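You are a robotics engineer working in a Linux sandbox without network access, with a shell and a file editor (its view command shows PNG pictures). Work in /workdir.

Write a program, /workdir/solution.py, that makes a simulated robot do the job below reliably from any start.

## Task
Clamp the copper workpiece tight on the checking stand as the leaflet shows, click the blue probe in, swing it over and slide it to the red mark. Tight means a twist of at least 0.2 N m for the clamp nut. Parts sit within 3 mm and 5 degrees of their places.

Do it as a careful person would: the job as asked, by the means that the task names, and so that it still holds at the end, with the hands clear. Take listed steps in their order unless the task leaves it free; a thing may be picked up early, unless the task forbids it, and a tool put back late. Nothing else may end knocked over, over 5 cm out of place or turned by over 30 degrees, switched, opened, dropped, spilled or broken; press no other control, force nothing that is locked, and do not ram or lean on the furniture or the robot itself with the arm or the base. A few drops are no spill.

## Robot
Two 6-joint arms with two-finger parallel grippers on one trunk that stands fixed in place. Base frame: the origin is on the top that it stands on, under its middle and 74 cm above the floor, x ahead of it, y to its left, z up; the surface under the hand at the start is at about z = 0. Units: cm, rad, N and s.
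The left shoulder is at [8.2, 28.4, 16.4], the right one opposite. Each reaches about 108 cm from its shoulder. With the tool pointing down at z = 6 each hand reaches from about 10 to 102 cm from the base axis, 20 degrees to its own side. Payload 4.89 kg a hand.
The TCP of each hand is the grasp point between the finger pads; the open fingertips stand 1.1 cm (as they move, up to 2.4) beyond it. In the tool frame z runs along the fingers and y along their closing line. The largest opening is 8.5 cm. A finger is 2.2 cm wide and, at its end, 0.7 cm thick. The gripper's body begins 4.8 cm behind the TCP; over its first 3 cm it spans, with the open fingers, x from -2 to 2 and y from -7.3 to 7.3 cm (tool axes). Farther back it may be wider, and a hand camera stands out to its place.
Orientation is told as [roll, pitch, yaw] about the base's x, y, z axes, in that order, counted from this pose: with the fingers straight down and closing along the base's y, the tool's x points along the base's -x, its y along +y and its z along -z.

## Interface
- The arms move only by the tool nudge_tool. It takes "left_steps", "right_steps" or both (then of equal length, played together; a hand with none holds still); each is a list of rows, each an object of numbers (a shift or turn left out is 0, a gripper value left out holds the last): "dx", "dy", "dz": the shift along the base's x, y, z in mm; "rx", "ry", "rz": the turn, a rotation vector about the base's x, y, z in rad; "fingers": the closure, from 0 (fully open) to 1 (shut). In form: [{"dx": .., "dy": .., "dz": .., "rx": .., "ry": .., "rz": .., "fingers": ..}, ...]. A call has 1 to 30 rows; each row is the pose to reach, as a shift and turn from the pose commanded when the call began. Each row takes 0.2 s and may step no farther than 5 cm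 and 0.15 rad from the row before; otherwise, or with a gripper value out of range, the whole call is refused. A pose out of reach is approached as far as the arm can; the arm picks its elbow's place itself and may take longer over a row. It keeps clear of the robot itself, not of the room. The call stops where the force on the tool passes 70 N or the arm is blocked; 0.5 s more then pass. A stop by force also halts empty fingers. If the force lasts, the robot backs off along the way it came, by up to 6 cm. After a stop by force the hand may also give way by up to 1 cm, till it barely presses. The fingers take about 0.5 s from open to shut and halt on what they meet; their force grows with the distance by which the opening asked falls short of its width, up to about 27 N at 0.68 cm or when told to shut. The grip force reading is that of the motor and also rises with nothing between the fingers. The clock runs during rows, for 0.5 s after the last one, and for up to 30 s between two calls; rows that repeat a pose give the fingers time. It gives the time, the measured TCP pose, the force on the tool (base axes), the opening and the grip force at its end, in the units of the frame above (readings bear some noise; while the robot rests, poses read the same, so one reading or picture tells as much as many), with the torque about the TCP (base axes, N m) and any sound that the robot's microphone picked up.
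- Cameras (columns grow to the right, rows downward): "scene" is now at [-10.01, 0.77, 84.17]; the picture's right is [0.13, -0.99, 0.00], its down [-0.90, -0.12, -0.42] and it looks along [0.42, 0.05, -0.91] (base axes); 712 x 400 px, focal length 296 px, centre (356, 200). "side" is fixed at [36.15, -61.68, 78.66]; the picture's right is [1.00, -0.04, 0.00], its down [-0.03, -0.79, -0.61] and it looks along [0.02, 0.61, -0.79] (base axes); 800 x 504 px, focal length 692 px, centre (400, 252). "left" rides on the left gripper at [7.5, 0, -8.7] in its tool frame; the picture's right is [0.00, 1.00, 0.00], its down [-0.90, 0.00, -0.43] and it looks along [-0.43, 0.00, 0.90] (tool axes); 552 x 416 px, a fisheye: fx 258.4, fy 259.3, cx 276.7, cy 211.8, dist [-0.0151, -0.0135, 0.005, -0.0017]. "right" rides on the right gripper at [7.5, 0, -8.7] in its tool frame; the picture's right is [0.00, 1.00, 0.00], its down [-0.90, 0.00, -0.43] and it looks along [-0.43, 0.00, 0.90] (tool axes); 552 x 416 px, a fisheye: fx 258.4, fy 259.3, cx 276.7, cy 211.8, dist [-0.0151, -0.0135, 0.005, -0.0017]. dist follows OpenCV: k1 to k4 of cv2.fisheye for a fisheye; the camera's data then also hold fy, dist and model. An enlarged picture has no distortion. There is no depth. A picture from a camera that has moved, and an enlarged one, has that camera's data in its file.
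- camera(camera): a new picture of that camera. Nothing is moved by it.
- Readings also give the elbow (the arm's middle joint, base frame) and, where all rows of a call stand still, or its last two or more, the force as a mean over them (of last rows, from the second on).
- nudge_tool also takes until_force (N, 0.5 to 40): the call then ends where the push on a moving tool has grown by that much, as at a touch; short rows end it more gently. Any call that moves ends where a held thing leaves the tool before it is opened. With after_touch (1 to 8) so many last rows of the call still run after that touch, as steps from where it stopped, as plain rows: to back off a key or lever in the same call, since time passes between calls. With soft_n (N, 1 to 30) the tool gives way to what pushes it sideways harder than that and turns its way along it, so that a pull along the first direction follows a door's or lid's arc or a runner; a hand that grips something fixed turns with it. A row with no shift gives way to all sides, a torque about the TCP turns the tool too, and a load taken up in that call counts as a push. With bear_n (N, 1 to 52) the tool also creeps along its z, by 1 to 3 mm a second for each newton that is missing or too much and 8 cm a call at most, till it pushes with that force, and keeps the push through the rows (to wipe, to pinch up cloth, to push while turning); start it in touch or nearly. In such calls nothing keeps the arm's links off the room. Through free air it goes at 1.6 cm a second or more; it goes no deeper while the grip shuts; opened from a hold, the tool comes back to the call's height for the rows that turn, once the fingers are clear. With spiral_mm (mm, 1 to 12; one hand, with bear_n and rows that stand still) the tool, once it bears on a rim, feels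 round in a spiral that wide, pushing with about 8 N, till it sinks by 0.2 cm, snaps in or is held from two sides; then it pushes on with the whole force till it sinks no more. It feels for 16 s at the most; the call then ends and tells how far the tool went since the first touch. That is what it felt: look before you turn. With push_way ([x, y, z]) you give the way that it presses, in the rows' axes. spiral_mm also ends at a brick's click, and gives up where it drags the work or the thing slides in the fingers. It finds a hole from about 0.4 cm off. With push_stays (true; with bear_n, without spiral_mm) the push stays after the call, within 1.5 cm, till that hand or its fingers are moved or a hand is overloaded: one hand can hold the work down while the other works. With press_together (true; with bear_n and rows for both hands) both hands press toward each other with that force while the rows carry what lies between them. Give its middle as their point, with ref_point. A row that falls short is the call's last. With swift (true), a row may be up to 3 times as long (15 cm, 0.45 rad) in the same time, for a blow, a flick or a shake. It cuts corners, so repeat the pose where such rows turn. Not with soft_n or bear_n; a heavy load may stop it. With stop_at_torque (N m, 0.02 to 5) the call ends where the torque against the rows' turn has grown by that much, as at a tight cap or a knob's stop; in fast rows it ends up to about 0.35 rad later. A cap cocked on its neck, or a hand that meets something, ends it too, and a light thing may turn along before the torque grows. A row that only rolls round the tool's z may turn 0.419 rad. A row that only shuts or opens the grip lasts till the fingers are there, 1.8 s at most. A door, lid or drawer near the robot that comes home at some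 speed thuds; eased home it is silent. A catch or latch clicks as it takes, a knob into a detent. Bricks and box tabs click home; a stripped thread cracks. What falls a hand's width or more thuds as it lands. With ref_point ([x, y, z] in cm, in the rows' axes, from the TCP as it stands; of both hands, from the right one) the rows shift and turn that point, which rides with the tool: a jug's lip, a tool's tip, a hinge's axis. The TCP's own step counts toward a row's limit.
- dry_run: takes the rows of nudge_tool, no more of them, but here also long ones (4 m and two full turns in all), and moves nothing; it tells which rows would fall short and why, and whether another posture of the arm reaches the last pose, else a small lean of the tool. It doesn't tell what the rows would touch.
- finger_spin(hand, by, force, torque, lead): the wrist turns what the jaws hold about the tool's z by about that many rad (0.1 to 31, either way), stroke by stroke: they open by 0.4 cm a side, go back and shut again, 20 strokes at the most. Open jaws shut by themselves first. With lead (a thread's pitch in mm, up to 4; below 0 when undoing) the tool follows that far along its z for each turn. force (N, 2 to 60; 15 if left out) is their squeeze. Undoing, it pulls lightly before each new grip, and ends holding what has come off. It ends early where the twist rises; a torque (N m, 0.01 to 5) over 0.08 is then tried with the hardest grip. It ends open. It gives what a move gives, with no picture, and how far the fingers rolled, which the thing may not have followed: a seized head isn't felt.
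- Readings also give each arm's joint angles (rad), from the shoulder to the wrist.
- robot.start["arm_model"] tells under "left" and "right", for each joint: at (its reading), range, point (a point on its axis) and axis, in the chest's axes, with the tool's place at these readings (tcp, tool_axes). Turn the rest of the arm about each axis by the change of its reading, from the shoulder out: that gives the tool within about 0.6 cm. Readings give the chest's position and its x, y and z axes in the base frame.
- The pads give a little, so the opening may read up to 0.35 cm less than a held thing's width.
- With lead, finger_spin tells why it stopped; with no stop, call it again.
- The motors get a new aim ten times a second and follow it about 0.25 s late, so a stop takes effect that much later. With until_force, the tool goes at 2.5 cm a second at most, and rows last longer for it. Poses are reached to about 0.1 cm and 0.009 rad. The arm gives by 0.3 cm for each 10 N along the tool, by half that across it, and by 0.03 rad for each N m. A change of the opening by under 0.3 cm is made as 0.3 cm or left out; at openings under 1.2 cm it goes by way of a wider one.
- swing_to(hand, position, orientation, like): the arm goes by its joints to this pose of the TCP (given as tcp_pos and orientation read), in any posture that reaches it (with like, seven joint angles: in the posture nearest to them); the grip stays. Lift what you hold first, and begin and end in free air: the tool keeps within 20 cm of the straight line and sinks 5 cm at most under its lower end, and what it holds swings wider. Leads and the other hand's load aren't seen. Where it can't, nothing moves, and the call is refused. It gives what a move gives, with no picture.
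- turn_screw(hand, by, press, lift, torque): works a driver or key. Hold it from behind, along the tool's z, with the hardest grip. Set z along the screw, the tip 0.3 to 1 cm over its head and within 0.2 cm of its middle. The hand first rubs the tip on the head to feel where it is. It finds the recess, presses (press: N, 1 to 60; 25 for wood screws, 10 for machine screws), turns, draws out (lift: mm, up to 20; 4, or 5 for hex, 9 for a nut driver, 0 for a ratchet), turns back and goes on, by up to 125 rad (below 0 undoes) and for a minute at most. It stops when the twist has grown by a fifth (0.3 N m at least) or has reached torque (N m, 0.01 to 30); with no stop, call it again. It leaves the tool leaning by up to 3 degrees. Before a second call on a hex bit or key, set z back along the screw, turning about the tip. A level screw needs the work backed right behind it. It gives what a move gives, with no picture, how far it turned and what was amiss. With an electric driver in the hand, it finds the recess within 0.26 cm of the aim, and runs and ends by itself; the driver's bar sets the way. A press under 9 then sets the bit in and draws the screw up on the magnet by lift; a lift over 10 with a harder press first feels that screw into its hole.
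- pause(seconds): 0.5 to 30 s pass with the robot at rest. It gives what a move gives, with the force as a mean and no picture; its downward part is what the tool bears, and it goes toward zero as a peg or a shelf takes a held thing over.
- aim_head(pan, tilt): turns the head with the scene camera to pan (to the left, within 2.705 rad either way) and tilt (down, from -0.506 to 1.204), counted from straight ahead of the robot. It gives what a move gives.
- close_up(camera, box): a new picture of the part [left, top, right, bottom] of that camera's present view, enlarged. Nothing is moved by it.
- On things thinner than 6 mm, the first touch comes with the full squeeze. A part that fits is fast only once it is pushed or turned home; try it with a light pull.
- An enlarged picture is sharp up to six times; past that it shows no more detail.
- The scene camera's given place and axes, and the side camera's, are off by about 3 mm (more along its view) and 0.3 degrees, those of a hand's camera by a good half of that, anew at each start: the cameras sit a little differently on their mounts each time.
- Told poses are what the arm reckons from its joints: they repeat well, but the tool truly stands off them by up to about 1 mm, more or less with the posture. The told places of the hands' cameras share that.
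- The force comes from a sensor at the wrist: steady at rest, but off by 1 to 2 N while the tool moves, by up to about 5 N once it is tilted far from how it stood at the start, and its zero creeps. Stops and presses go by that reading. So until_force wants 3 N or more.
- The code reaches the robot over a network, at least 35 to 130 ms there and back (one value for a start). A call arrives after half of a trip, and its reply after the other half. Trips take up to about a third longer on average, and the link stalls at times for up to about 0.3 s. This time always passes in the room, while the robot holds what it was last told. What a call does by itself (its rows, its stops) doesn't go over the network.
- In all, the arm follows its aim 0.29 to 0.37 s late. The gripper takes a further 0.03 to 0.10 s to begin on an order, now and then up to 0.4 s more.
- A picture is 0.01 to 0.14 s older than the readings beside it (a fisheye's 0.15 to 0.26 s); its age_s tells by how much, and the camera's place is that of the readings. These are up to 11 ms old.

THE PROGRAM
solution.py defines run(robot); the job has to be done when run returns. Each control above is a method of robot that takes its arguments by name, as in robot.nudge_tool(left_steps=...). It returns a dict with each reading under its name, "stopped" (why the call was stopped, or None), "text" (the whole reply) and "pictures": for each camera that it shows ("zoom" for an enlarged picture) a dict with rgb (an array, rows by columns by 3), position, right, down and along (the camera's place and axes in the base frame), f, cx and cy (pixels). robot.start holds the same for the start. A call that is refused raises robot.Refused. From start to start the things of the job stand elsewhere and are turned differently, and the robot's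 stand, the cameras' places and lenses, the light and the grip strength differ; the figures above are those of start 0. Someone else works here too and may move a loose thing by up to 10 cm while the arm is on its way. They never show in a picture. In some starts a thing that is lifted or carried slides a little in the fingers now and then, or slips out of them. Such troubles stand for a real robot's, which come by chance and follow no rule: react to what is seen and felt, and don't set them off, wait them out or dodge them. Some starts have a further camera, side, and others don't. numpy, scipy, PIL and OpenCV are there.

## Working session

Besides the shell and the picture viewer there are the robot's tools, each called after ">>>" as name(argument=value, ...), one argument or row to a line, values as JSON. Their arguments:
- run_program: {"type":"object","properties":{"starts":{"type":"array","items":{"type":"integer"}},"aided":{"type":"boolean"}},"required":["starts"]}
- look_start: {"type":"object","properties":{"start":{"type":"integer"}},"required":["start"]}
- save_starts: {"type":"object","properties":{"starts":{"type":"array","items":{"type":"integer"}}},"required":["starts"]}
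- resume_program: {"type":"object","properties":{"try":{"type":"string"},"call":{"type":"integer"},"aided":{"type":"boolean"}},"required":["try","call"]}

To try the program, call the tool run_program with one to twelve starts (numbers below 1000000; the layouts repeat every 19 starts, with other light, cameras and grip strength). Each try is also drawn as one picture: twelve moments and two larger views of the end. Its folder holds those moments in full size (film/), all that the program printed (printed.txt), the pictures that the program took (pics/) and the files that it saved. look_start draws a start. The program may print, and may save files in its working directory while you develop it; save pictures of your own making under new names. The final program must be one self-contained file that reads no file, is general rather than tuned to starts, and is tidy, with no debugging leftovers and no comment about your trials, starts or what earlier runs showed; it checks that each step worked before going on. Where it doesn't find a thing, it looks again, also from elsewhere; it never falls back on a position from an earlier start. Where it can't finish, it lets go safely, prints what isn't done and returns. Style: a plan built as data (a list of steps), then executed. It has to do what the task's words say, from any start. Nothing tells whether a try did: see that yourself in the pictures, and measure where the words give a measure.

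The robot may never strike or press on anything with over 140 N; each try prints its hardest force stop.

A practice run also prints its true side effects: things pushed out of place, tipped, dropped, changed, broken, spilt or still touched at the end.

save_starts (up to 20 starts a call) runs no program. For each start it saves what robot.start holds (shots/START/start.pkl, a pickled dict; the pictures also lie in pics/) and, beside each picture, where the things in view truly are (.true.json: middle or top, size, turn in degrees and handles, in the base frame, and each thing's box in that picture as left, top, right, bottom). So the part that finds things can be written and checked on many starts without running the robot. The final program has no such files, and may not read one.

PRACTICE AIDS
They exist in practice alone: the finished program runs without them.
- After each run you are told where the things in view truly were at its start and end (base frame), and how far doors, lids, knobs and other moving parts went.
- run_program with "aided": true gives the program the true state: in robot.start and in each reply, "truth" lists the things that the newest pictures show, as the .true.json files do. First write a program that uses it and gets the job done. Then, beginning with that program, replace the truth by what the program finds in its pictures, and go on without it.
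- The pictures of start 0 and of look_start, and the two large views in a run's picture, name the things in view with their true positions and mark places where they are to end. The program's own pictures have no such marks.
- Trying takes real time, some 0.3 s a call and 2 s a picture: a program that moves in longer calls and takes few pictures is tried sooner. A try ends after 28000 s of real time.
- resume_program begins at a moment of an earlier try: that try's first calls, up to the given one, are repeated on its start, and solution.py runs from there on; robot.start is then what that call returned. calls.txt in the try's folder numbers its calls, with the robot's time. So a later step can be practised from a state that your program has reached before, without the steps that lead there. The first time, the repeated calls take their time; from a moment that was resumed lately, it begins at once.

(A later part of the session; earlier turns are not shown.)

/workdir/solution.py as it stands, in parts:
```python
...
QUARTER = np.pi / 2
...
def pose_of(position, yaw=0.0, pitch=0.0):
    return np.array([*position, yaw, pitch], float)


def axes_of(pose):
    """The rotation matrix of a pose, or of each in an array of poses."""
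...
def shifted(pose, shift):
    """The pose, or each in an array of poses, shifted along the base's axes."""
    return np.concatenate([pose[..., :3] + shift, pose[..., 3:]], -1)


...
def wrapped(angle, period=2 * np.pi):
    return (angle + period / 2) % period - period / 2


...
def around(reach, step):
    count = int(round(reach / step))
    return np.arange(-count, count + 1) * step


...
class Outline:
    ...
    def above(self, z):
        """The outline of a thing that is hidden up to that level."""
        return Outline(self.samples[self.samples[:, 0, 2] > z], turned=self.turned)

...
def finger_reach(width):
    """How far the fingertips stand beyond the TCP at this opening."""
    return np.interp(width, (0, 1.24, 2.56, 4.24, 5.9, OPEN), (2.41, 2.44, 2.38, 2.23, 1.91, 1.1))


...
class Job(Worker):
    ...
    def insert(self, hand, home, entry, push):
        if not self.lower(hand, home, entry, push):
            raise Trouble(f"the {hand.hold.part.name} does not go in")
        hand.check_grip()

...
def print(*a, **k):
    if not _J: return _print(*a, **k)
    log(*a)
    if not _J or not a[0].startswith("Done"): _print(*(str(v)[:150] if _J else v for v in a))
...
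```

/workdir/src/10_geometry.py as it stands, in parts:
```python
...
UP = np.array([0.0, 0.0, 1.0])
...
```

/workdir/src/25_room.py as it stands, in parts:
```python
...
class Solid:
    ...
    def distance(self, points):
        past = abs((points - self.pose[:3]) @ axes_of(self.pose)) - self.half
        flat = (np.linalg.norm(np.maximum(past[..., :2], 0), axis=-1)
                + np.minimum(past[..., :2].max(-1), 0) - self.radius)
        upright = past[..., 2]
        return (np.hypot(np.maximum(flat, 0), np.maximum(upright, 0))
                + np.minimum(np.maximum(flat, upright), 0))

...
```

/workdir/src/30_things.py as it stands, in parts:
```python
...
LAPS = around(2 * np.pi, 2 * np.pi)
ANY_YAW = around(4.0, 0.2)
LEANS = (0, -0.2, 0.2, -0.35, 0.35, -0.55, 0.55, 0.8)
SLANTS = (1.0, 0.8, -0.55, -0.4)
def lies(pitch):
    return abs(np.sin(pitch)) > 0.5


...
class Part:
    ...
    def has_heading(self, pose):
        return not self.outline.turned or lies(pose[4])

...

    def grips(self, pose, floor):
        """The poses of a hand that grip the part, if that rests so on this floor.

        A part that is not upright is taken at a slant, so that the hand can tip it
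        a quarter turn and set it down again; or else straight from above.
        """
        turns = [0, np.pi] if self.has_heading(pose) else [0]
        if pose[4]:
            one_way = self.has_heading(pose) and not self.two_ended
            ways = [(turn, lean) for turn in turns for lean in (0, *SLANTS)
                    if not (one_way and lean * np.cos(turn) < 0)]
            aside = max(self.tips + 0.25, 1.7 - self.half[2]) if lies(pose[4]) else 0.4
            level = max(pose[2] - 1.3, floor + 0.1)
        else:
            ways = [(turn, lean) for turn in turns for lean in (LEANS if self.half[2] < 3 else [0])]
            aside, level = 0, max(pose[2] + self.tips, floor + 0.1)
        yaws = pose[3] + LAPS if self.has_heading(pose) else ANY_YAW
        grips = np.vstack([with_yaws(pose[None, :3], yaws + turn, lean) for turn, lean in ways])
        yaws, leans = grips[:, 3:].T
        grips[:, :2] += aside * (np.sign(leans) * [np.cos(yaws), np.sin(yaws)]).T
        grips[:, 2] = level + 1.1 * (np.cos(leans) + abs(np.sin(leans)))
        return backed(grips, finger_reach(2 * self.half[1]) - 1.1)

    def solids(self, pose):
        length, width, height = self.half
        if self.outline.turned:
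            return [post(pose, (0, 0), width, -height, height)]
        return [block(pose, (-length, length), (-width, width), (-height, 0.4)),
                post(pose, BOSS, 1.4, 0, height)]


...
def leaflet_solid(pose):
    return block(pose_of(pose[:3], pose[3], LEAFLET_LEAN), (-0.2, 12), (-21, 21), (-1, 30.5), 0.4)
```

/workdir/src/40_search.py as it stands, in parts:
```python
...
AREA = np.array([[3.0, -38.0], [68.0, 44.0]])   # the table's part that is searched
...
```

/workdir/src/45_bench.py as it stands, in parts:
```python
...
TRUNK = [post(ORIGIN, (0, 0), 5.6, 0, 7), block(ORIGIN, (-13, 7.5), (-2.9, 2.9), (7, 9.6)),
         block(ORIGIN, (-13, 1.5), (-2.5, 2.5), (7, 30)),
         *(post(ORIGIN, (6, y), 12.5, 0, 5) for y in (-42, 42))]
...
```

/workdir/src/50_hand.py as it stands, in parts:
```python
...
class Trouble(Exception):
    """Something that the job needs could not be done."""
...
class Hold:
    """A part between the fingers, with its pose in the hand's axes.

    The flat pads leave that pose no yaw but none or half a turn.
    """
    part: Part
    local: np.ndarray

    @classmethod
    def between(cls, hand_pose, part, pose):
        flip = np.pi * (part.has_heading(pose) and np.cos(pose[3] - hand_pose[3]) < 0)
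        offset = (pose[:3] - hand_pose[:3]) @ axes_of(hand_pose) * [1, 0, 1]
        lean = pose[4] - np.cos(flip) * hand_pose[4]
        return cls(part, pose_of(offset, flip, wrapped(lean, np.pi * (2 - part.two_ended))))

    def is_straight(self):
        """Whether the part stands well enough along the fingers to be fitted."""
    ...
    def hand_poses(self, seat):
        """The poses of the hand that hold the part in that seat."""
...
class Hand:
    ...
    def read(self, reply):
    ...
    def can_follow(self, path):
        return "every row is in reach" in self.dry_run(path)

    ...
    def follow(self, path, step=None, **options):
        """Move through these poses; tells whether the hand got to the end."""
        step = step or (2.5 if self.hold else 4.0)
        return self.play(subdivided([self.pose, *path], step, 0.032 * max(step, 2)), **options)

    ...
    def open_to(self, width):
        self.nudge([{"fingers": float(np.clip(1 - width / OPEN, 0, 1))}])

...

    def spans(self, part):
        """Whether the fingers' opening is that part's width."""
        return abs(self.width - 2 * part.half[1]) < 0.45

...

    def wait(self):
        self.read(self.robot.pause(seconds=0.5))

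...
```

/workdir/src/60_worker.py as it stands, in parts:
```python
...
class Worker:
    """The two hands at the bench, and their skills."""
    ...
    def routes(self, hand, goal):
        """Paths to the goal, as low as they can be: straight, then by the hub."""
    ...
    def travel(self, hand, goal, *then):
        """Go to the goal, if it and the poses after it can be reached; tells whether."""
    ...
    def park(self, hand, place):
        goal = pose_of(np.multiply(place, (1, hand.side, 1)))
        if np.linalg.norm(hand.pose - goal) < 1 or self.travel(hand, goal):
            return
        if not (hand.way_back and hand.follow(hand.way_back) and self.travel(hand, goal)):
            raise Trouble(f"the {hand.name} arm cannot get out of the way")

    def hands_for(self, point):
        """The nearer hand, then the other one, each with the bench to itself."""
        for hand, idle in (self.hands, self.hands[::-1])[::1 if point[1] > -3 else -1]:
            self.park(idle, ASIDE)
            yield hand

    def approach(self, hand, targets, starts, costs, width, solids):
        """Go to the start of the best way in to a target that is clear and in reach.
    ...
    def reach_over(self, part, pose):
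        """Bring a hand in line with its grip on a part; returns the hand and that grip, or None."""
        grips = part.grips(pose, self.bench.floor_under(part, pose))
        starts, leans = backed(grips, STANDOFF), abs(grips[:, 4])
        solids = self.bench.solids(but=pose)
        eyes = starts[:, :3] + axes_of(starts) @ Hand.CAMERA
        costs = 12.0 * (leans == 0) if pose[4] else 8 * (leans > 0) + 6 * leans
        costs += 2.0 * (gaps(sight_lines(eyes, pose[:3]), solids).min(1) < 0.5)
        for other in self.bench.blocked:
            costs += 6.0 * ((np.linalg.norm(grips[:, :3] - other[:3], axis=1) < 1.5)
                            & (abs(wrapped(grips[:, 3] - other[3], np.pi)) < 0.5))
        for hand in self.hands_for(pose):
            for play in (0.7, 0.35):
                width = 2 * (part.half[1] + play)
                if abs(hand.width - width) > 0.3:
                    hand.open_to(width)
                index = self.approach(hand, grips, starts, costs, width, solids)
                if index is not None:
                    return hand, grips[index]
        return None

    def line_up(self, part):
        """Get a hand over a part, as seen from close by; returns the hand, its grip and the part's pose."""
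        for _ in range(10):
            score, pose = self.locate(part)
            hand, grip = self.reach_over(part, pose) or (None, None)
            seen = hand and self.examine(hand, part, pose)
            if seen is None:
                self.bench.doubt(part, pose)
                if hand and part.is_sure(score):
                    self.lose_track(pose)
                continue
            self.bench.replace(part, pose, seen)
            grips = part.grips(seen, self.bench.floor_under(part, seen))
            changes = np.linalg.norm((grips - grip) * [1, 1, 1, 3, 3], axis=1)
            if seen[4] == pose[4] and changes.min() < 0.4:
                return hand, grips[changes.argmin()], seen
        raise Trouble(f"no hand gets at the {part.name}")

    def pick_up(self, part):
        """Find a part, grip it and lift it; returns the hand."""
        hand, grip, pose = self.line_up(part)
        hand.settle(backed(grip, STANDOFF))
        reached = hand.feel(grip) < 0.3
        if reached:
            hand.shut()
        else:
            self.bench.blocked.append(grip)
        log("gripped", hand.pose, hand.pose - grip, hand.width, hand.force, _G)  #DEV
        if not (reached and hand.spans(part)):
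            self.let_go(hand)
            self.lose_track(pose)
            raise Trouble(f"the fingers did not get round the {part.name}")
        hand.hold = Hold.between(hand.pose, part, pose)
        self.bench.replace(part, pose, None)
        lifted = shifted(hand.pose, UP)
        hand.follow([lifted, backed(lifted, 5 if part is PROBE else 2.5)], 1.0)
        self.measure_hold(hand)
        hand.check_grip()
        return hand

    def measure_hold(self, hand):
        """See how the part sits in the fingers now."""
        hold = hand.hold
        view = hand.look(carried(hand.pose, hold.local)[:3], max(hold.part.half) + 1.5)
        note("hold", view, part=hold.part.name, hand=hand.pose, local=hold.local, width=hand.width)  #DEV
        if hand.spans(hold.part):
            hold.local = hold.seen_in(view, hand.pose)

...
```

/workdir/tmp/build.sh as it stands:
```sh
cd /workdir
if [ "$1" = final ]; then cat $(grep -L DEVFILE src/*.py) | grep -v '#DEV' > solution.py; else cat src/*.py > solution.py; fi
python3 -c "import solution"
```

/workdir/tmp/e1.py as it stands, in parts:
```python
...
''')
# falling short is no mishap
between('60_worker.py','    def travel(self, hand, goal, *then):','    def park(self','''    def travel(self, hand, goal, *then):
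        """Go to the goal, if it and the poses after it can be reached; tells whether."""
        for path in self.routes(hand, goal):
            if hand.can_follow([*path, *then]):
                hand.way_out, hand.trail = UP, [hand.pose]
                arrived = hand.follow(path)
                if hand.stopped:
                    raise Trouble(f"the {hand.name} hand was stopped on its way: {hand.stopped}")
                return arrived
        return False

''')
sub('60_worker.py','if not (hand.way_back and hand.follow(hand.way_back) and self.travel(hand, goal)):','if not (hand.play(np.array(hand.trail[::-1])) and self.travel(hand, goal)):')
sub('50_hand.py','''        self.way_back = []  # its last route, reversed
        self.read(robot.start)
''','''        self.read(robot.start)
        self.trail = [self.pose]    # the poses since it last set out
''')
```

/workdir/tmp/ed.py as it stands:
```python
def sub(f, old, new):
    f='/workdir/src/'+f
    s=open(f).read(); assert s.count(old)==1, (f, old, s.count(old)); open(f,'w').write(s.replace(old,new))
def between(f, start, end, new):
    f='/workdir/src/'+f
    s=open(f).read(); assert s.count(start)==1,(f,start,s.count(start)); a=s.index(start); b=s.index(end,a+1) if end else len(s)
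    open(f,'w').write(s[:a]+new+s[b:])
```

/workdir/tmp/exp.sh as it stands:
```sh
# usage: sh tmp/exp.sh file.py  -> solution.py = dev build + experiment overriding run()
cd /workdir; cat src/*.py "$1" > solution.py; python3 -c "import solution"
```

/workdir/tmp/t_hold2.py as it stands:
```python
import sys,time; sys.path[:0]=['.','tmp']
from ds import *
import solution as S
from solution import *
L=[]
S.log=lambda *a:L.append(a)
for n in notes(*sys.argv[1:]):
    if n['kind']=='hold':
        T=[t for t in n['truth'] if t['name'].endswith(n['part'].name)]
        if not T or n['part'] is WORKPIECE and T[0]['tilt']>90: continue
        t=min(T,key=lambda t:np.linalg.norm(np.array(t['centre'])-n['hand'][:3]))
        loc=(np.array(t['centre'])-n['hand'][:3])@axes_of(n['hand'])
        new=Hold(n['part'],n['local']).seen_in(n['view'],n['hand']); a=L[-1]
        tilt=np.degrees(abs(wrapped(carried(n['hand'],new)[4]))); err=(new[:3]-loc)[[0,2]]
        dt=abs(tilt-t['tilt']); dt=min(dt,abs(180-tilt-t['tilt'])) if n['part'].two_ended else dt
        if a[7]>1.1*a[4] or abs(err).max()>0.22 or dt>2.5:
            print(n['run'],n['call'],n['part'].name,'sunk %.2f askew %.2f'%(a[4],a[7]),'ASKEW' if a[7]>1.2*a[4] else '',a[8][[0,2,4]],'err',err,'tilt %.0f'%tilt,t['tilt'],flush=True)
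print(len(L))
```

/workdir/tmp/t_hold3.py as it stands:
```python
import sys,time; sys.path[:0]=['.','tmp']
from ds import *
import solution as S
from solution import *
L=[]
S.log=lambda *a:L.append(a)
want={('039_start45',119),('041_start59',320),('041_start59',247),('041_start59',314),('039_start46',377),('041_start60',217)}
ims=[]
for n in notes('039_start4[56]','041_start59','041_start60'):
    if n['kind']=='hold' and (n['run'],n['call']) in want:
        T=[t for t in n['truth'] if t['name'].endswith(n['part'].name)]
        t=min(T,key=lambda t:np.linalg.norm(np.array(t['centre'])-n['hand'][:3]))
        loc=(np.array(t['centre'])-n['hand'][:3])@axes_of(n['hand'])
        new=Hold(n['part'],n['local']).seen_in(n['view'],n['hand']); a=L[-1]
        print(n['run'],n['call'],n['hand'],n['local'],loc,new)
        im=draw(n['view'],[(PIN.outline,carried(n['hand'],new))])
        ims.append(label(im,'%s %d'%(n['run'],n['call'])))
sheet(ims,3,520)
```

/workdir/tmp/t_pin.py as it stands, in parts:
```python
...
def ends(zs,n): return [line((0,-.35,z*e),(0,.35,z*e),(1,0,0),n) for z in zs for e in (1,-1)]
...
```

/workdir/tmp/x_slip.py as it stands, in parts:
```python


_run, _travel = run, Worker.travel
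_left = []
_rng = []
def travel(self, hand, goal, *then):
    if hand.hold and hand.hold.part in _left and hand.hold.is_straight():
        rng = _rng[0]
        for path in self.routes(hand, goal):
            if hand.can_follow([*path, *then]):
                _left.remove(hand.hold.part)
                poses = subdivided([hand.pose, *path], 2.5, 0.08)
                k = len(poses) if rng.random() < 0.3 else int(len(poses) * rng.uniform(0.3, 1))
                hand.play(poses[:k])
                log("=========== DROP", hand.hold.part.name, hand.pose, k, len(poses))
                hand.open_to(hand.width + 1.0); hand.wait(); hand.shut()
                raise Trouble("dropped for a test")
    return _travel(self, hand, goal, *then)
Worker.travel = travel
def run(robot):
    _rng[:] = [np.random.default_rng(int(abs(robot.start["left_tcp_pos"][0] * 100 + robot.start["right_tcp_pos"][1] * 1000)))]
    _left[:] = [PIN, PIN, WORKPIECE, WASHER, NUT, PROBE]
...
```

```bash
cd /workdir; python - <<'EOF'
s=open('tmp/e1.py').read()
s=s[:s.index("# falling short")]+'''
between('60_worker.py','    def travel(self, hand, goal, *then):','    def park(self',\'\'\'    def travel(self, hand, goal, *then):
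        """Go to the goal, if it and the poses after it can be reached; tells whether."""
        for path in self.routes(hand, goal):
            if hand.can_follow([*path, *then]):
                start, hand.way_out = hand.pose, UP
                arrived = hand.follow(path)
                if hand.stopped:
                    raise Trouble(f"the {hand.name} hand was stopped on its way: {hand.stopped}")
                hand.way_back = [*path[::-1], start] if arrived else []
                return arrived
        return False

\'\'\')
sub('60_worker.py',\'\'\'        spots = spots[((spots[:, :2] > AREA[0]) & (spots[:, :2] < AREA[1])).all(1)
                      & (leaflet_solid(bench.leaflet).distance(spots) > -2)]
\'\'\',\'\'\'        spots = spots[((spots[:, :2] > AREA[0]) & (spots[:, :2] < AREA[1])).all(1)]
        for solid in (*TRUNK, leaflet_solid(bench.leaflet)):
            spots = spots[solid.distance(spots + 2 * UP) > -1.5]
\'\'\')
'''
open('tmp/e1.py','w').write(s)
EOF
python tmp/e1.py; sh tmp/build.sh; ls runs/041_start57 runs/041_start57/film | head -40; sed -n 1,40p runs/041_start57/log.txt | cut -c1-230
```

```text
runs/041_start57:
calls.txt
film
film.png
log.txt
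notes.pkl
pics
printed.txt
solution.py

runs/041_start57/film:
00_0s.png
01_94s.png
02_271s.png
03_665s.png
04_1012s.png
05_1554s.png
06_2367s.png
07_2910s.png
08_3583s.png
09_4256s.png
10_5179s.png
11_6232s.png
[26 38] gauge right [41.22 -5.01  0.   -0.    0.  ] [ 0.15 -0.01  0.04] [0.12 0.39 0.06] [0.88 0.84 0.88 0.89]
[46 68] gauge left [41.11 -5.04  0.   -0.    0.  ] [-0.1  -0.15  0.04] [ 1.29 -0.98 -0.94] [0.89 0.89 0.89 0.79]
[46 68] bearings [41.11 -5.04  0.   -0.    0.  ] [49.13 -9.29  0.    0.    0.  ] 80.09
[46 68] Done: find the checking stand.
[61 81] survey workpiece [(0.67, [22.6, -8.9, 0.8, 4.5, 0.0]), (0.29, [21.9, -12.1, 0.8, 1.3, 0.0])] probe [(0.85, [26.9, -23.1, 6.6, 0.0, 0.0])] nut [(0.88, [24.5, 27.2, 0.8, 0.0, 0.0])] washer [(0.94, [44.4, 10.3, 2.1, 0.0, 0.0]
[68 105] approach left [25.63  1.87  4.28  0.    0.  ] room 2.15 cost 0.07 try 0
[70 106] examine pin 0.72 [25.53  1.95  1.5   0.    0.  ] [-0.1   0.08  0.    0.    0.  ] [([25.7, 2.0, 1.5], 126.0, 0), ([15.8, -13.4, 1.5], -63.0, 0)]
[78 122] gripped [25.61  1.96  4.32 -0.    0.01] [ 0.08  0.01  0.04 -0.    0.01] 0.99 [ 0.  -0.2 -0.7] [27.0, 0.1]
[81 124] hold pin [-0.06 -0.   -2.82  0.   -0.01] sunk 0.74 [ 0.06  0.    0.03  0.   -0.  ] askew 0.69 [ 0.31  0.   -0.35  0.    0.02] 0.99
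[84 127] =========== DROP pin [27.97 -2.16  8.26 -0.    0.01] 4 10
[88 132] Setback while trying to put in the first pin: dropped for a test.
[105 146] survey workpiece [(0.67, [22.6, -8.9, 0.8, 4.5, 0.0]), (0.29, [21.9, -12.1, 0.8, 1.3, 0.0])] probe [(0.84, [26.9, -23.1, 6.6, 0.0, 0.0])] nut [(0.85, [24.5, 27.2, 0.8, 0.0, 0.0])] washer [(0.93, [44.4, 10.3, 2.1, 0.0, 0.
[111 182] approach left [33.21 -2.16 22.    0.    0.  ] room 13.61 cost 0.06 try 0
[113 183] look round [27.96 -2.16  0.  ] [(0.76, [15.7, -13.4, 1.5, 0.0, 0.0]), (0.47, [27.8, -3.4, 0.5, 1.3, 1.6]), (0.37, [43.0, -19.7, 1.5, 0.0, 0.0]), (0.34, [46.2, -15.8, 0.5, 1.4, 1.6]), (0.34, [47.8, -28.6, 0.5, -1.6, 1.6])
[121 204] approach right [ 15.73 -13.38   4.28   0.     0.  ] room 2.15 cost 0.06 try 0
[123 206] examine pin 0.7 [ 15.81 -13.45   1.5    0.     0.  ] [ 0.08 -0.07  0.    0.    0.  ] [([27.6, -3.3, 0.5], 160.0, 90), ([15.8, -13.4, 1.5], -63.0, 0)]
[129 219] gripped [ 15.79 -13.43   4.29   0.01   0.  ] [-0.02  0.02  0.01  0.01  0.  ] 0.99 [-0.5  0.1  0.5] [0.0, 26.6]
[132 222] hold pin [ 0.03 -0.   -2.79  0.   -0.  ] sunk 0.76 [ 0.02  0.   -0.03  0.    0.  ] askew 0.76 [ 0.09  0.   -0.13  0.    0.01] 0.99
[135 225] =========== DROP pin [ 23.14 -12.17   8.26  -0.    -0.01] 5 11
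[139 229] Setback while trying to put in the first pin: dropped for a test.
[156 244] survey workpiece [(0.67, [22.6, -8.9, 0.8, 4.5, 0.0]), (0.3, [21.9, -12.1, 0.8, 1.3, 0.0])] probe [(0.85, [26.9, -23.1, 6.6, 0.0, 0.0])] nut [(0.86, [24.5, 27.2, 0.8, 0.0, 0.0])] washer [(0.94, [44.4, 10.3, 2.1, 0.0, 0.0
[162 280] approach right [ 28.4  -12.17  22.     0.     0.  ] room 9.92 cost 0.03 try 0
[164 281] look round [ 23.15 -12.17   0.  ] [(0.45, [27.7, -3.4, 0.5, 1.2, 1.6]), (0.44, [25.8, -12.9, 0.5, 0.9, 1.6]), (0.35, [47.7, -28.6, 0.5, -1.6, 1.6]), (0.33, [43.0, -19.7, 1.5, 0.0, 0.0]), (0.33, [16.6, -27.4, 0.5, 0.3, 1.
[165 291] no approach right [27.66 -3.37  2.53 -5.08  0.  ] tries 0 room -0.26
[166 292] no approach right [27.66 -3.37  2.53 -5.08  0.  ] tries 0 room -0.08
[169 298] no approach left [27.66 -3.37  2.53 -5.08  0.  ] tries 0 room -0.26
[170 300] no approach left [27.66 -3.37  2.53 -5.08  0.  ] tries 0 room -0.08
[171 301] no approach right [ 25.8  -12.85   2.53  -5.43   0.  ] tries 0 room 0.1
[176 309] approach right [ 26.82 -11.68   2.59   0.86   0.8 ] room 0.37 cost 3.5 try 0
[178 310] examine pin 0.62 [ 25.5  -12.76   0.5    0.84   1.57] [-0.3   0.1   0.   -0.01  0.  ] [([27.6, -3.3, 0.5], 160.0, 90), ([25.6, -12.7, 0.5], 138.0, 90)]
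[186 325] gripped [ 26.72 -11.43   2.74   0.84   0.8 ] [ 0.18  0.17  0.15 -0.    0.  ] 0.99 [-2.3 -0.9 -1.5] [0.1, 26.9]
[189 328] hold pin [ 0.35  0.   -2.85  0.    0.77] sunk 0.6 [-0.  0. -0.  0.  0.] askew 0.6 [ 0.51 -0.   -0.95  0.    0.08] 0.99
[193 336] approach right [17.55  3.81  3.61  1.37 -0.77] room 1.52 cost 0.13 try 0
[195 337] hold pin [ 0.35  0.   -2.85  0.    0.77] sunk 0.58 [ 0.07 -0.    0.09  0.   -0.  ] askew 0.63 [ 0.58 -0.   -0.85  0.    0.06] 0.99
[201 346] touch [-0.01  0.03 -0.   -0.   -0.  ] [ 0.4 -0.1  1.4] True
[202 348] press [-0.02  0.02 -0.   -0.   -0.  ] [ 0.6 -0.1  0.9] False
[202 348] set down [17.99  6.03  1.51  1.36 -0.  ] [ 1.5 -0.2  2.4]
[212 366] approach left [17.99  6.03  4.28  0.    0.  ] room 2.15 cost 0.08 try 0
[214 367] examine pin 0.73 [17.87  6.03  1.5   0.    0.  ] [-0.12 -0.    0.   -1.36  0.  ] [([27.6, -3.3, 0.5], 160.0, 90), ([18.0, 6.1, 1.5], -127.0, 0)]
[220 380] gripped [17.81  6.09  4.25 -0.   -0.  ] [-0.06  0.06 -0.03 -0.   -0.  ] 0.99 [-0.4 -0.2  0.1] [26.9, 0.1]
```

```bash
cd /workdir; cat > tmp/e1.py <<'EOF'
import sys; sys.path.insert(0,'tmp')
from ed import *
between('30_things.py','    def grips(self, pose, floor):','    def solids(self, pose):','''    def spans(self, pose, grips):
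        """The part's width between the fingers at each grip: across it, or from end to end."""
        by_ends = self.has_heading(pose) & (abs(np.sin(grips[..., 3] - pose[3])) > 0.7)
        return 2 * np.where(by_ends, self.half[2], self.half[1])

    def grips(self, pose, floor):
        """The poses of a hand that grip the part, if that rests so on this floor.

        A part that is not upright is taken at a slant, so that the hand can tip it
        a quarter turn and set it down again; or else straight from above.
        A short one that lies close to something may be taken by its ends.
        """
        turns = [0, np.pi] if self.has_heading(pose) else [0]
        if pose[4]:
            one_way = self.has_heading(pose) and not self.two_ended
            aside = max(self.tips + 0.25, 1.7 - self.half[2]) if lies(pose[4]) else 0.4
            ways = [(turn, lean, aside * np.sign(lean)) for turn in turns for lean in (0, *SLANTS)
                    if not (one_way and lean * np.cos(turn) < 0)]
            if lies(pose[4]) and max(self.half) < 3:
                ways += [(turn + QUARTER, 0, aside) for turn in turns for aside in around(0.9, 0.3)]
            level = max(pose[2] - 1.3, floor + 0.1)
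        else:
            ways = [(turn, lean, 0) for turn in turns for lean in (LEANS if self.half[2] < 3 else [0])]
            level = max(pose[2] + self.tips, floor + 0.1)
        yaws = pose[3] + LAPS if self.has_heading(pose) else ANY_YAW
        grips = np.array([(pose[0] + aside * np.cos(yaw + turn), pose[1] + aside * np.sin(yaw + turn),
                           level + 1.1 * (np.cos(lean) + abs(np.sin(lean))), yaw + turn, lean)
                          for turn, lean, aside in ways for yaw in yaws])
        reaches = finger_reach(self.spans(pose, grips)) - 1.1
        return shifted(grips, reaches[:, None] * axes_of(grips)[..., 2])

''')
sub('50_hand.py','''    part: Part
    local: np.ndarray
''','''    part: Part
    local: np.ndarray
    span: float
''')
sub('50_hand.py','''        return cls(part, pose_of(offset, flip, wrapped(lean, np.pi * (2 - part.two_ended))))''','''        local = pose_of(offset, flip, wrapped(lean, np.pi * (2 - part.two_ended)))
        return cls(part, local, part.spans(pose, hand_pose))''')
between('50_hand.py','    def spans(self, part):','    def wait(self):','''    def spans(self, width):
        return abs(self.width - width) < 0.45

    def check_grip(self):
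        if not self.spans(self.hold.span):
            raise Trouble(f"the {self.hold.part.name} has slipped in the fingers")

''')
sub('60_worker.py','if hand.spans(hold.part):','if hand.spans(2 * hold.part.half[1]):')
sub('60_worker.py','if not (reached and hand.spans(part)):','if not (reached and hand.spans(part.spans(pose, grip))):')
between('60_worker.py','''        for hand in self.hands_for(pose):
            for play in (0.7, 0.35):''','    def line_up','''        spans = part.spans(pose, grips)
        for span in dict.fromkeys(spans):
            fitting = np.where(spans == span, costs, np.inf)
            for hand in self.hands_for(pose):
                for width in (span + 1.4, span + 0.7):
                    if abs(hand.width - width) > 0.3:
                        hand.open_to(width)
                    index = self.approach(hand, grips, starts, fitting, width, solids)
                    if index is not None:
                        return hand, grips[index]
        return None

''')
EOF
python tmp/e1.py; sh tmp/build.sh; sed -i "s/Hold(n\['part'\],n\['local'\])/Hold(n['part'],n['local'],0)/" tmp/t_hold2.py tmp/t_hold3.py; python - <<'EOF'
import solution as S, numpy as np
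for part,pose in ((S.PIN,[30,0,.5,1.,S.QUARTER]),(S.PIN,[30,0,1.5,0,0]),(S.WORKPIECE,[30,0,.75,0,3.2]),(S.WORKPIECE,[30,0,5.7,0,S.QUARTER]),(S.NUT,[30,0,.75,0,np.pi]),(S.PROBE,[30,0,1.15,0,S.QUARTER])):
    pose=np.array(pose); g=part.grips(pose,0); print(part.name,g.shape,dict.fromkeys(part.spans(pose,g)))
    if part is S.WORKPIECE:
        for q in g[1::3]:
            h=S.Hold.between(q,part,pose); print(q,h.local,[h.hand_poses(S.pose_of((30,0,z),0,p))[1] for z,p in part.rests[:2]])
EOF
cat tmp/x_drop.py
```

```text
pin (72, 5) {np.float64(1.0): None, np.float64(3.0): None}
pin (328, 5) {np.float64(1.0): None}
workpiece (18, 5) {np.float64(4.4): None}
[30.   0.   2.3  0.   0. ] [ 0.    0.   -1.55  0.   -3.08] [array([30.09,  0.  , -0.75,  0.  ,  3.08]), array([28.45,  0.  ,  5.61,  0.  , -1.63])]
[31.32  0.    2.21  0.    1.  ] [ 0.52  0.   -1.91  0.    2.2 ] [array([28.76,  0.  , -0.74,  0.  , -2.2 ]), array([28.46,  0.  ,  6.94,  0.  , -0.63])]
[31.19  0.    2.42  0.    0.8 ] [ 0.37  0.   -2.02  0.    2.4 ] [array([28.91,  0.  , -0.94,  0.  , -2.4 ]), array([28.26,  0.  ,  6.79,  0.  , -0.83])]
[30.    0.    2.3   3.14  0.  ] [ 0.    0.   -1.55  3.14 -3.08] [array([30.09,  0.  , -0.75, -3.14, -3.08]), array([28.45, -0.  ,  5.61, -3.14,  1.63])]
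[30.97 -0.    2.55  3.14 -0.55] [-0.11 -0.   -2.04  3.14  2.65] [array([29.13, -0.  , -1.05, -3.14,  2.65]), array([28.15, -0.  ,  6.57, -3.14,  1.08])]
[30.83 -0.    2.55  3.14 -0.4 ] [ 0.06 -0.   -1.98  3.14  2.8 ] [array([29.28, -0.  , -1.05, -3.14,  2.8 ]), array([28.15, -0.  ,  6.42, -3.14,  1.23])]
workpiece (18, 5) {np.float64(4.4): None}
[30.   0.   6.6  0.   0. ] [ 0.    0.   -0.9   0.    1.57] [array([29.1 ,  0.  ,  0.8 ,  0.  , -1.57]), array([30. ,  0. ,  6.6,  0. ,  0. ])]
[31.82  0.    6.51  0.    1.  ] [-0.3   0.   -1.98  0.    0.57] [array([29.19,  0.  ,  2.62,  0.  , -0.57]), array([31.82,  0.  ,  6.51,  0.  ,  1.  ])]
[31.69  0.    6.72  0.    0.8 ] [-0.44  0.   -1.92  0.    0.77] [array([28.98,  0.  ,  2.49,  0.  , -0.77]), array([31.69,  0.  ,  6.72,  0.  ,  0.8 ])]
[30.    0.    6.6   3.14  0.  ] [ 0.    0.   -0.9   3.14  1.57] [array([29.1 , -0.  ,  0.8 , -3.14,  1.57]), array([30.  ,  0.  ,  6.6 , -3.14, -0.  ])]
[31.47 -0.    6.85  3.14 -0.55] [ 0.66 -0.   -1.75  3.14  1.02] [array([28.85, -0.  ,  2.27, -3.14,  1.02]), array([31.47,  0.  ,  6.85, -3.14, -0.55])]
[31.33 -0.    6.85  3.14 -0.4 ] [ 0.77 -0.   -1.58  3.14  1.17] [array([28.85, -0.  ,  2.13, -3.14,  1.17]), array([31.33,  0.  ,  6.85, -3.14, -0.4 ])]
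nut (205, 5) {np.float64(2.6): None}
probe (18, 5) {np.float64(2.3): None}


def drop_test(robot, part, seat, drops):
    job = Job(robot); dev_start(job)
    attempt(job, *PLAN[0])
    def fetch(job, height, lean, spot):
        hand, yaw = job.bring(part, seat, 7)
        goal = pose_of((*point_on(job.bench.stand, spot)[:2], height), 0, lean)
        if not job.travel(hand, goal): log("cannot get to the drop")
        hand.open_to(OPEN); hand.hold = None
        hand.wait(); hand.wait()
        job.withdraw(hand)
        job.lose_track(hand.pose)
        log("=========== DROPPED")
    for d in drops:
        if not attempt(job, "fetch", fetch, *d): return
    attempt(job, "last", lambda job: job.set_down(job.bring(part, seat, 7)[0]))
```

```bash
cd /workdir; sed -i 's/level = max(pose\[2\] - 1.3, floor + 0.1)/level = max(pose[2] - 1.2, floor + 0.1)/' src/30_things.py
cat >> tmp/x_slip.py <<'EOF'
_look_round = Worker.look_round
def look_round(self, part, spot):
    _left.append(None)
    if _left.count(None) > 30: raise SystemError("too long a search")
    return _look_round(self, part, spot)
Worker.look_round = look_round
EOF
sh tmp/exp.sh tmp/x_slip.py
```

```text
(no output)
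```

>>> run_program(
  starts=[57,59,60,62],
  aided=true,
)

```text
start 57: the program crashed; ended at 1057 s after 615 calls; force stops 0; side effects: none; picture: runs/042_start57/film.png
truly, at the start (base frame, cm): locating pin middle [25.7, 2.0, 1.5], turned 126.0 degrees; locating pin middle [15.8, -13.4, 1.5], turned -63.0 degrees; copper test workpiece middle [22.8, -8.9, 0.8], turned -103.0 degrees; clamp washer middle [44.5, 10.5, 2.1], turned -90.0 degrees; clamp nut middle [24.5, 27.4, 0.8], turned -8.0 degrees; gauging probe middle [27.0, -23.0, 6.6], turned -90.0 degrees; probe leaflet middle [57.9, -9.2, 13.3], turned -90.0 degrees; swing arm middle [42.3, -15.3, 8.0], turned to 80.0 degrees (shut 0.0, open 80.0); probe slide middle [40.9, -16.8, 7.9], slid to 0.0 (shut 0.0, open 4.2); notebook middle [60.0, 35.0, 0.7], turned -84.0 degrees
truly, at the end (base frame, cm): locating pin middle [33.0, -10.3, 2.1], turned 82.0 degrees; locating pin middle [28.6, -10.2, 0.5], turned -160.0 degrees; copper test workpiece middle [22.8, -8.9, 0.8], turned -103.0 degrees; clamp washer middle [44.5, 10.5, 2.1], turned -90.0 degrees; clamp nut middle [24.5, 27.4, 0.8], turned -8.0 degrees; gauging probe middle [27.0, -23.0, 6.6], turned -90.0 degrees; swing arm middle [42.3, -15.3, 8.0], turned to 80.0 degrees (shut 0.0, open 80.0); probe slide middle [40.9, -16.8, 7.9], slid to 0.0 (shut 0.0, open 4.2); probe leaflet middle [57.9, -9.2, 13.3], turned -90.0 degrees; scrap tray middle [36.0, -45.8, 1.5], turned -90.0 degrees; clogged element middle [41.0, -57.0, 2.8], turned -90.0 degrees; notebook middle [60.0, 35.0, 0.7], turned -84.0 degrees; new element middle [31.0, -57.0, 2.8], turned -90.0 degrees
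truly, parts that move: swing arm turns from 0 (shut) to 80 (open) degrees: 80 at the start, 80 to 80 on the way, 80 at the end; probe slide slides from 0 (shut) to 42 (open) mm: 0 at the start, 0 to 0 on the way, 0 at the end
Setback while trying to put in the first pin: dropped for a test.
Setback while trying to put in the first pin: dropped for a test.
Traceback (most recent call last):
  File "solution.py", line 1829, in run
    _run(robot)
    ~~~~^^^^^^^
  File "solution.py", line 1757, in run
    if not attempt(job, *step):
           ~~~~~~~^^^^^^^^^^^^
  File "solution.py", line 1744, in attempt
    action(job, *arguments)
    ~~~~~~^^^^^^^^^^^^^^^^^
  File "solution.py", line 1525, in fit_part
    hand, home = self.bring(seat.part, lambda hand: seat.on(hand.stand), seat.entry + 2)
                 ~~~~~~~~~~^^^^^^^^^^^^^^^^^^^^^^^^^^^^^^^^^^^^^^^^^^^^^^^^^^^^^^^^^^^^^
  File "solution.py", line 1472, in bring
    hand = self.pick_up(part)
  File "solution.py", line 1290, in pick_up
    hand, grip, pose = self.line_up(part)
                       ~~~~~~~~~~~~^^^^^^
  File "solution.py", line 1273, in line_up
    score, pose = self.locate(part)
                  ~~~~~~~~~~~^^^^^^
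  File "solution.py", line 1222, in locate
    self.look_round(part, spot)
    ~~~~~~~~~~~~~~~^^^^^^^^^^^^
  File "solution.py", line 1833, in look_round
    if _left.count(None) > 30: raise SystemError("too long a search")
                               ^^^^^^^^^^^^^^^^^^^^^^^^^^^^^^^^^^^^^^
SystemError: too long a search

start 59: the program crashed; ended at 1155 s after 660 calls; force stops 0; side effects: none; picture: runs/042_start59/film.png
truly, at the start (base frame, cm): locating pin middle [20.2, -3.2, 1.5], turned 68.0 degrees; locating pin middle [29.3, -16.7, 1.5], turned 95.0 degrees; copper test workpiece middle [18.5, 14.2, 0.8], turned -24.0 degrees; clamp washer middle [44.5, 10.5, 2.1], turned -90.0 degrees; clamp nut middle [48.1, 20.5, 0.8], turned -152.0 degrees; gauging probe middle [27.0, -23.0, 6.6], turned -90.0 degrees; probe leaflet middle [57.9, -11.9, 13.3], turned -88.0 degrees; swing arm middle [42.3, -15.3, 8.0], turned to 80.0 degrees (shut 0.0, open 80.0); probe slide middle [40.9, -16.8, 7.9], slid to 0.0 (shut 0.0, open 4.2); notebook middle [60.0, 35.0, 0.7], turned -84.0 degrees
truly, at the end (base frame, cm): locating pin middle [33.0, -10.3, 2.1], turned -97.0 degrees; locating pin middle [36.4, -14.7, 0.5], turned -87.0 degrees; copper test workpiece middle [18.5, 14.2, 0.8], turned -24.0 degrees; clamp washer middle [44.5, 10.5, 2.1], turned -90.0 degrees; clamp nut middle [48.1, 20.5, 0.8], turned -152.0 degrees; gauging probe middle [27.0, -23.0, 6.6], turned -90.0 degrees; clogged element middle [41.0, -57.0, 2.8], turned -90.0 degrees; new element middle [31.0, -57.0, 2.8], turned -90.0 degrees; scrap tray middle [36.0, -45.8, 1.5], turned -90.0 degrees; filter leaflet middle [61.9, -72.0, 13.3], turned -90.0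 degrees; notebook middle [60.0, 35.0, 0.7], turned -84.0 degrees; probe slide middle [40.9, -16.8, 7.9], slid to 0.0 (shut 0.0, open 4.2)
truly, parts that move: swing arm turns from 0 (shut) to 80 (open) degrees: 80 at the start, 80 to 80 on the way, 80 at the end; probe slide slides from 0 (shut) to 42 (open) mm: 0 at the start, 0 to 0 on the way, 0 at the end
Setback while trying to put in the first pin: dropped for a test.
Setback while trying to put in the first pin: dropped for a test.
Setback while trying to put in the second pin: the fingers did not get round the pin.
Traceback (most recent call last):
  File "solution.py", line 1829, in run
    _run(robot)
    ~~~~^^^^^^^
  File "solution.py", line 1757, in run
    if not attempt(job, *step):
           ~~~~~~~^^^^^^^^^^^^
  File "solution.py", line 1744, in attempt
    action(job, *arguments)
    ~~~~~~^^^^^^^^^^^^^^^^^
  File "solution.py", line 1525, in fit_part
    hand, home = self.bring(seat.part, lambda hand: seat.on(hand.stand), seat.entry + 2)
                 ~~~~~~~~~~^^^^^^^^^^^^^^^^^^^^^^^^^^^^^^^^^^^^^^^^^^^^^^^^^^^^^^^^^^^^^
  File "solution.py", line 1472, in bring
    hand = self.pick_up(part)
  File "solution.py", line 1290, in pick_up
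    hand, grip, pose = self.line_up(part)
                       ~~~~~~~~~~~~^^^^^^
  File "solution.py", line 1273, in line_up
    score, pose = self.locate(part)
                  ~~~~~~~~~~~^^^^^^
  File "solution.py", line 1222, in locate
    self.look_round(part, spot)
    ~~~~~~~~~~~~~~~^^^^^^^^^^^^
  File "solution.py", line 1833, in look_round
    if _left.count(None) > 30: raise SystemError("too long a search")
                               ^^^^^^^^^^^^^^^^^^^^^^^^^^^^^^^^^^^^^^
SystemError: too long a search

start 60: the program ran to its end; ended at 1698 s after 959 calls; force stops 0; side effects: none; picture: runs/042_start60/film.png
truly, at the start (base frame, cm): locating pin middle [35.7, 9.6, 1.5], turned -165.0 degrees; locating pin middle [20.5, -13.6, 1.5], turned -37.0 degrees; copper test workpiece middle [33.5, 27.7, 0.8], turned -6.0 degrees; clamp washer middle [44.5, 10.5, 2.1], turned -90.0 degrees; clamp nut middle [23.7, 3.5, 0.8], turned -105.0 degrees; gauging probe middle [27.0, -23.0, 6.6], turned -90.0 degrees; probe leaflet middle [59.5, -5.9, 13.3], turned -91.0 degrees; swing arm middle [42.3, -15.3, 8.0], turned to 80.0 degrees (shut 0.0, open 80.0); probe slide middle [40.9, -16.8, 7.9], slid to 0.0 (shut 0.0, open 4.2); notebook middle [60.0, 35.0, 0.7], turned -84.0 degrees
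truly, at the end (base frame, cm): locating pin middle [33.0, -0.7, 2.1], turned 35.0 degrees; locating pin middle [33.0, -10.3, 2.1], turned -56.0 degrees; copper test workpiece middle [33.1, -5.5, 2.8], turned -90.0 degrees; clamp washer middle [33.0, -3.8, 3.4], turned -121.0 degrees; clamp nut middle [33.0, -3.9, 4.3], turned 84.0 degrees; gauging probe middle [33.0, -7.7, 9.8], turned 178.0 degrees; swing arm middle [37.6, -10.1, 8.0], turned to 0.1 degrees (shut 0.0, open 80.0); probe leaflet middle [59.5, -5.9, 13.3], turned -91.0 degrees; probe slide middle [33.0, -9.1, 7.9], slid to 2.79 (shut 0.0, open 4.2)
truly, parts that move: swing arm turns from 0 (shut) to 80 (open) degrees: 80 at the start, -0 to 80 on the way, 0.1 at the end; probe slide slides from 0 (shut) to 42 (open) mm: 0 at the start, 0 to 27.9 on the way, 27.9 at the end
Setback while trying to put in the first pin: dropped for a test.
Setback while trying to put in the first pin: dropped for a test.
Setback while trying to put in the first pin: the pin does not go in.
Setback while trying to lay the workpiece on the pins: dropped for a test.
Setback while trying to put the washer on the stud: dropped for a test.
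Setback while trying to screw the nut on: dropped for a test.
Setback while trying to put the probe in its socket: dropped for a test.
Setback while trying to put the probe in its socket: the probe has slipped in the fingers.
The job is done.

start 62: the program crashed; ended at 1305 s after 814 calls; force stops 0; side effects: none; picture: runs/042_start62/film.png
truly, at the start (base frame, cm): locating pin middle [36.0, 34.3, 1.5], turned 78.0 degrees; locating pin middle [27.8, 26.8, 1.5], turned -104.0 degrees; copper test workpiece middle [17.7, 6.1, 0.8], turned -111.0 degrees; clamp washer middle [39.5, 15.5, 2.1], turned -90.0 degrees; clamp nut middle [47.2, 17.9, 0.8], turned 7.0 degrees; gauging probe middle [22.0, -18.0, 6.6], turned -90.0 degrees; probe leaflet middle [52.8, -12.8, 13.3], turned -96.0 degrees; swing arm middle [37.3, -10.3, 8.0], turned to 80.0 degrees (shut 0.0, open 80.0); probe slide middle [35.9, -11.8, 7.9], slid to 0.0 (shut 0.0, open 4.2); notebook middle [55.0, 40.0, 0.7], turned -84.0 degrees
truly, at the end (base frame, cm): locating pin middle [28.0, 4.3, 2.1], turned 151.0 degrees; locating pin middle [28.0, -5.3, 2.1], turned -13.0 degrees; copper test workpiece middle [30.1, 13.9, 5.7], turned -174.0 degrees; clamp washer middle [39.5, 15.5, 2.1], turned -90.0 degrees; clamp nut middle [47.2, 17.9, 0.8], turned 7.0 degrees; gauging probe middle [22.0, -18.0, 6.6], turned -90.0 degrees; notebook middle [55.0, 40.0, 0.7], turned -84.0 degrees; filter leaflet middle [56.9, -67.0, 13.3], turned -90.0 degrees; clogged element middle [36.0, -52.0, 2.8], turned -90.0 degrees; new element middle [26.0, -52.0, 2.8], turned -90.0 degrees; scrap tray middle [31.0, -40.8, 1.5], turned -90.0 degrees; swing arm middle [37.3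, -10.3, 8.0], turned to 80.0 degrees (shut 0.0, open 80.0); probe slide middle [35.9, -11.8, 7.9], slid to 0.0 (shut 0.0, open 4.2)
truly, parts that move: swing arm turns from 0 (shut) to 80 (open) degrees: 80 at the start, 80 to 80 on the way, 80 at the end; probe slide slides from 0 (shut) to 42 (open) mm: 0 at the start, 0 to 0 on the way, 0 at the end
Setback while trying to put in the first pin: dropped for a test.
Setback while trying to put in the first pin: dropped for a test.
Setback while trying to lay the workpiece on the pins: dropped for a test.
Setback while trying to lay the workpiece on the pins: the workpiece is nowhere to be seen.
Setback while trying to lay the workpiece on the pins: no hand gets at the workpiece.
Traceback (most recent call last):
  File "solution.py", line 1829, in run
    _run(robot)
    ~~~~^^^^^^^
  File "solution.py", line 1757, in run
    if not attempt(job, *step):
           ~~~~~~~^^^^^^^^^^^^
  File "solution.py", line 1744, in attempt
    action(job, *arguments)
    ~~~~~~^^^^^^^^^^^^^^^^^
  File "solution.py", line 1525, in fit_part
    hand, home = self.bring(seat.part, lambda hand: seat.on(hand.stand), seat.entry + 2)
                 ~~~~~~~~~~^^^^^^^^^^^^^^^^^^^^^^^^^^^^^^^^^^^^^^^^^^^^^^^^^^^^^^^^^^^^^
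  File "solution.py", line 1472, in bring
    hand = self.pick_up(part)
  File "solution.py", line 1290, in pick_up
    hand, grip, pose = self.line_up(part)
                       ~~~~~~~~~~~~^^^^^^
  File "solution.py", line 1273, in line_up
    score, pose = self.locate(part)
                  ~~~~~~~~~~~^^^^^^
  File "solution.py", line 1222, in locate
    self.look_round(part, spot)
    ~~~~~~~~~~~~~~~^^^^^^^^^^^^
  File "solution.py", line 1833, in look_round
    if _left.count(None) > 30: raise SystemError("too long a search")
                               ^^^^^^^^^^^^^^^^^^^^^^^^^^^^^^^^^^^^^^
SystemError: too long a search
```

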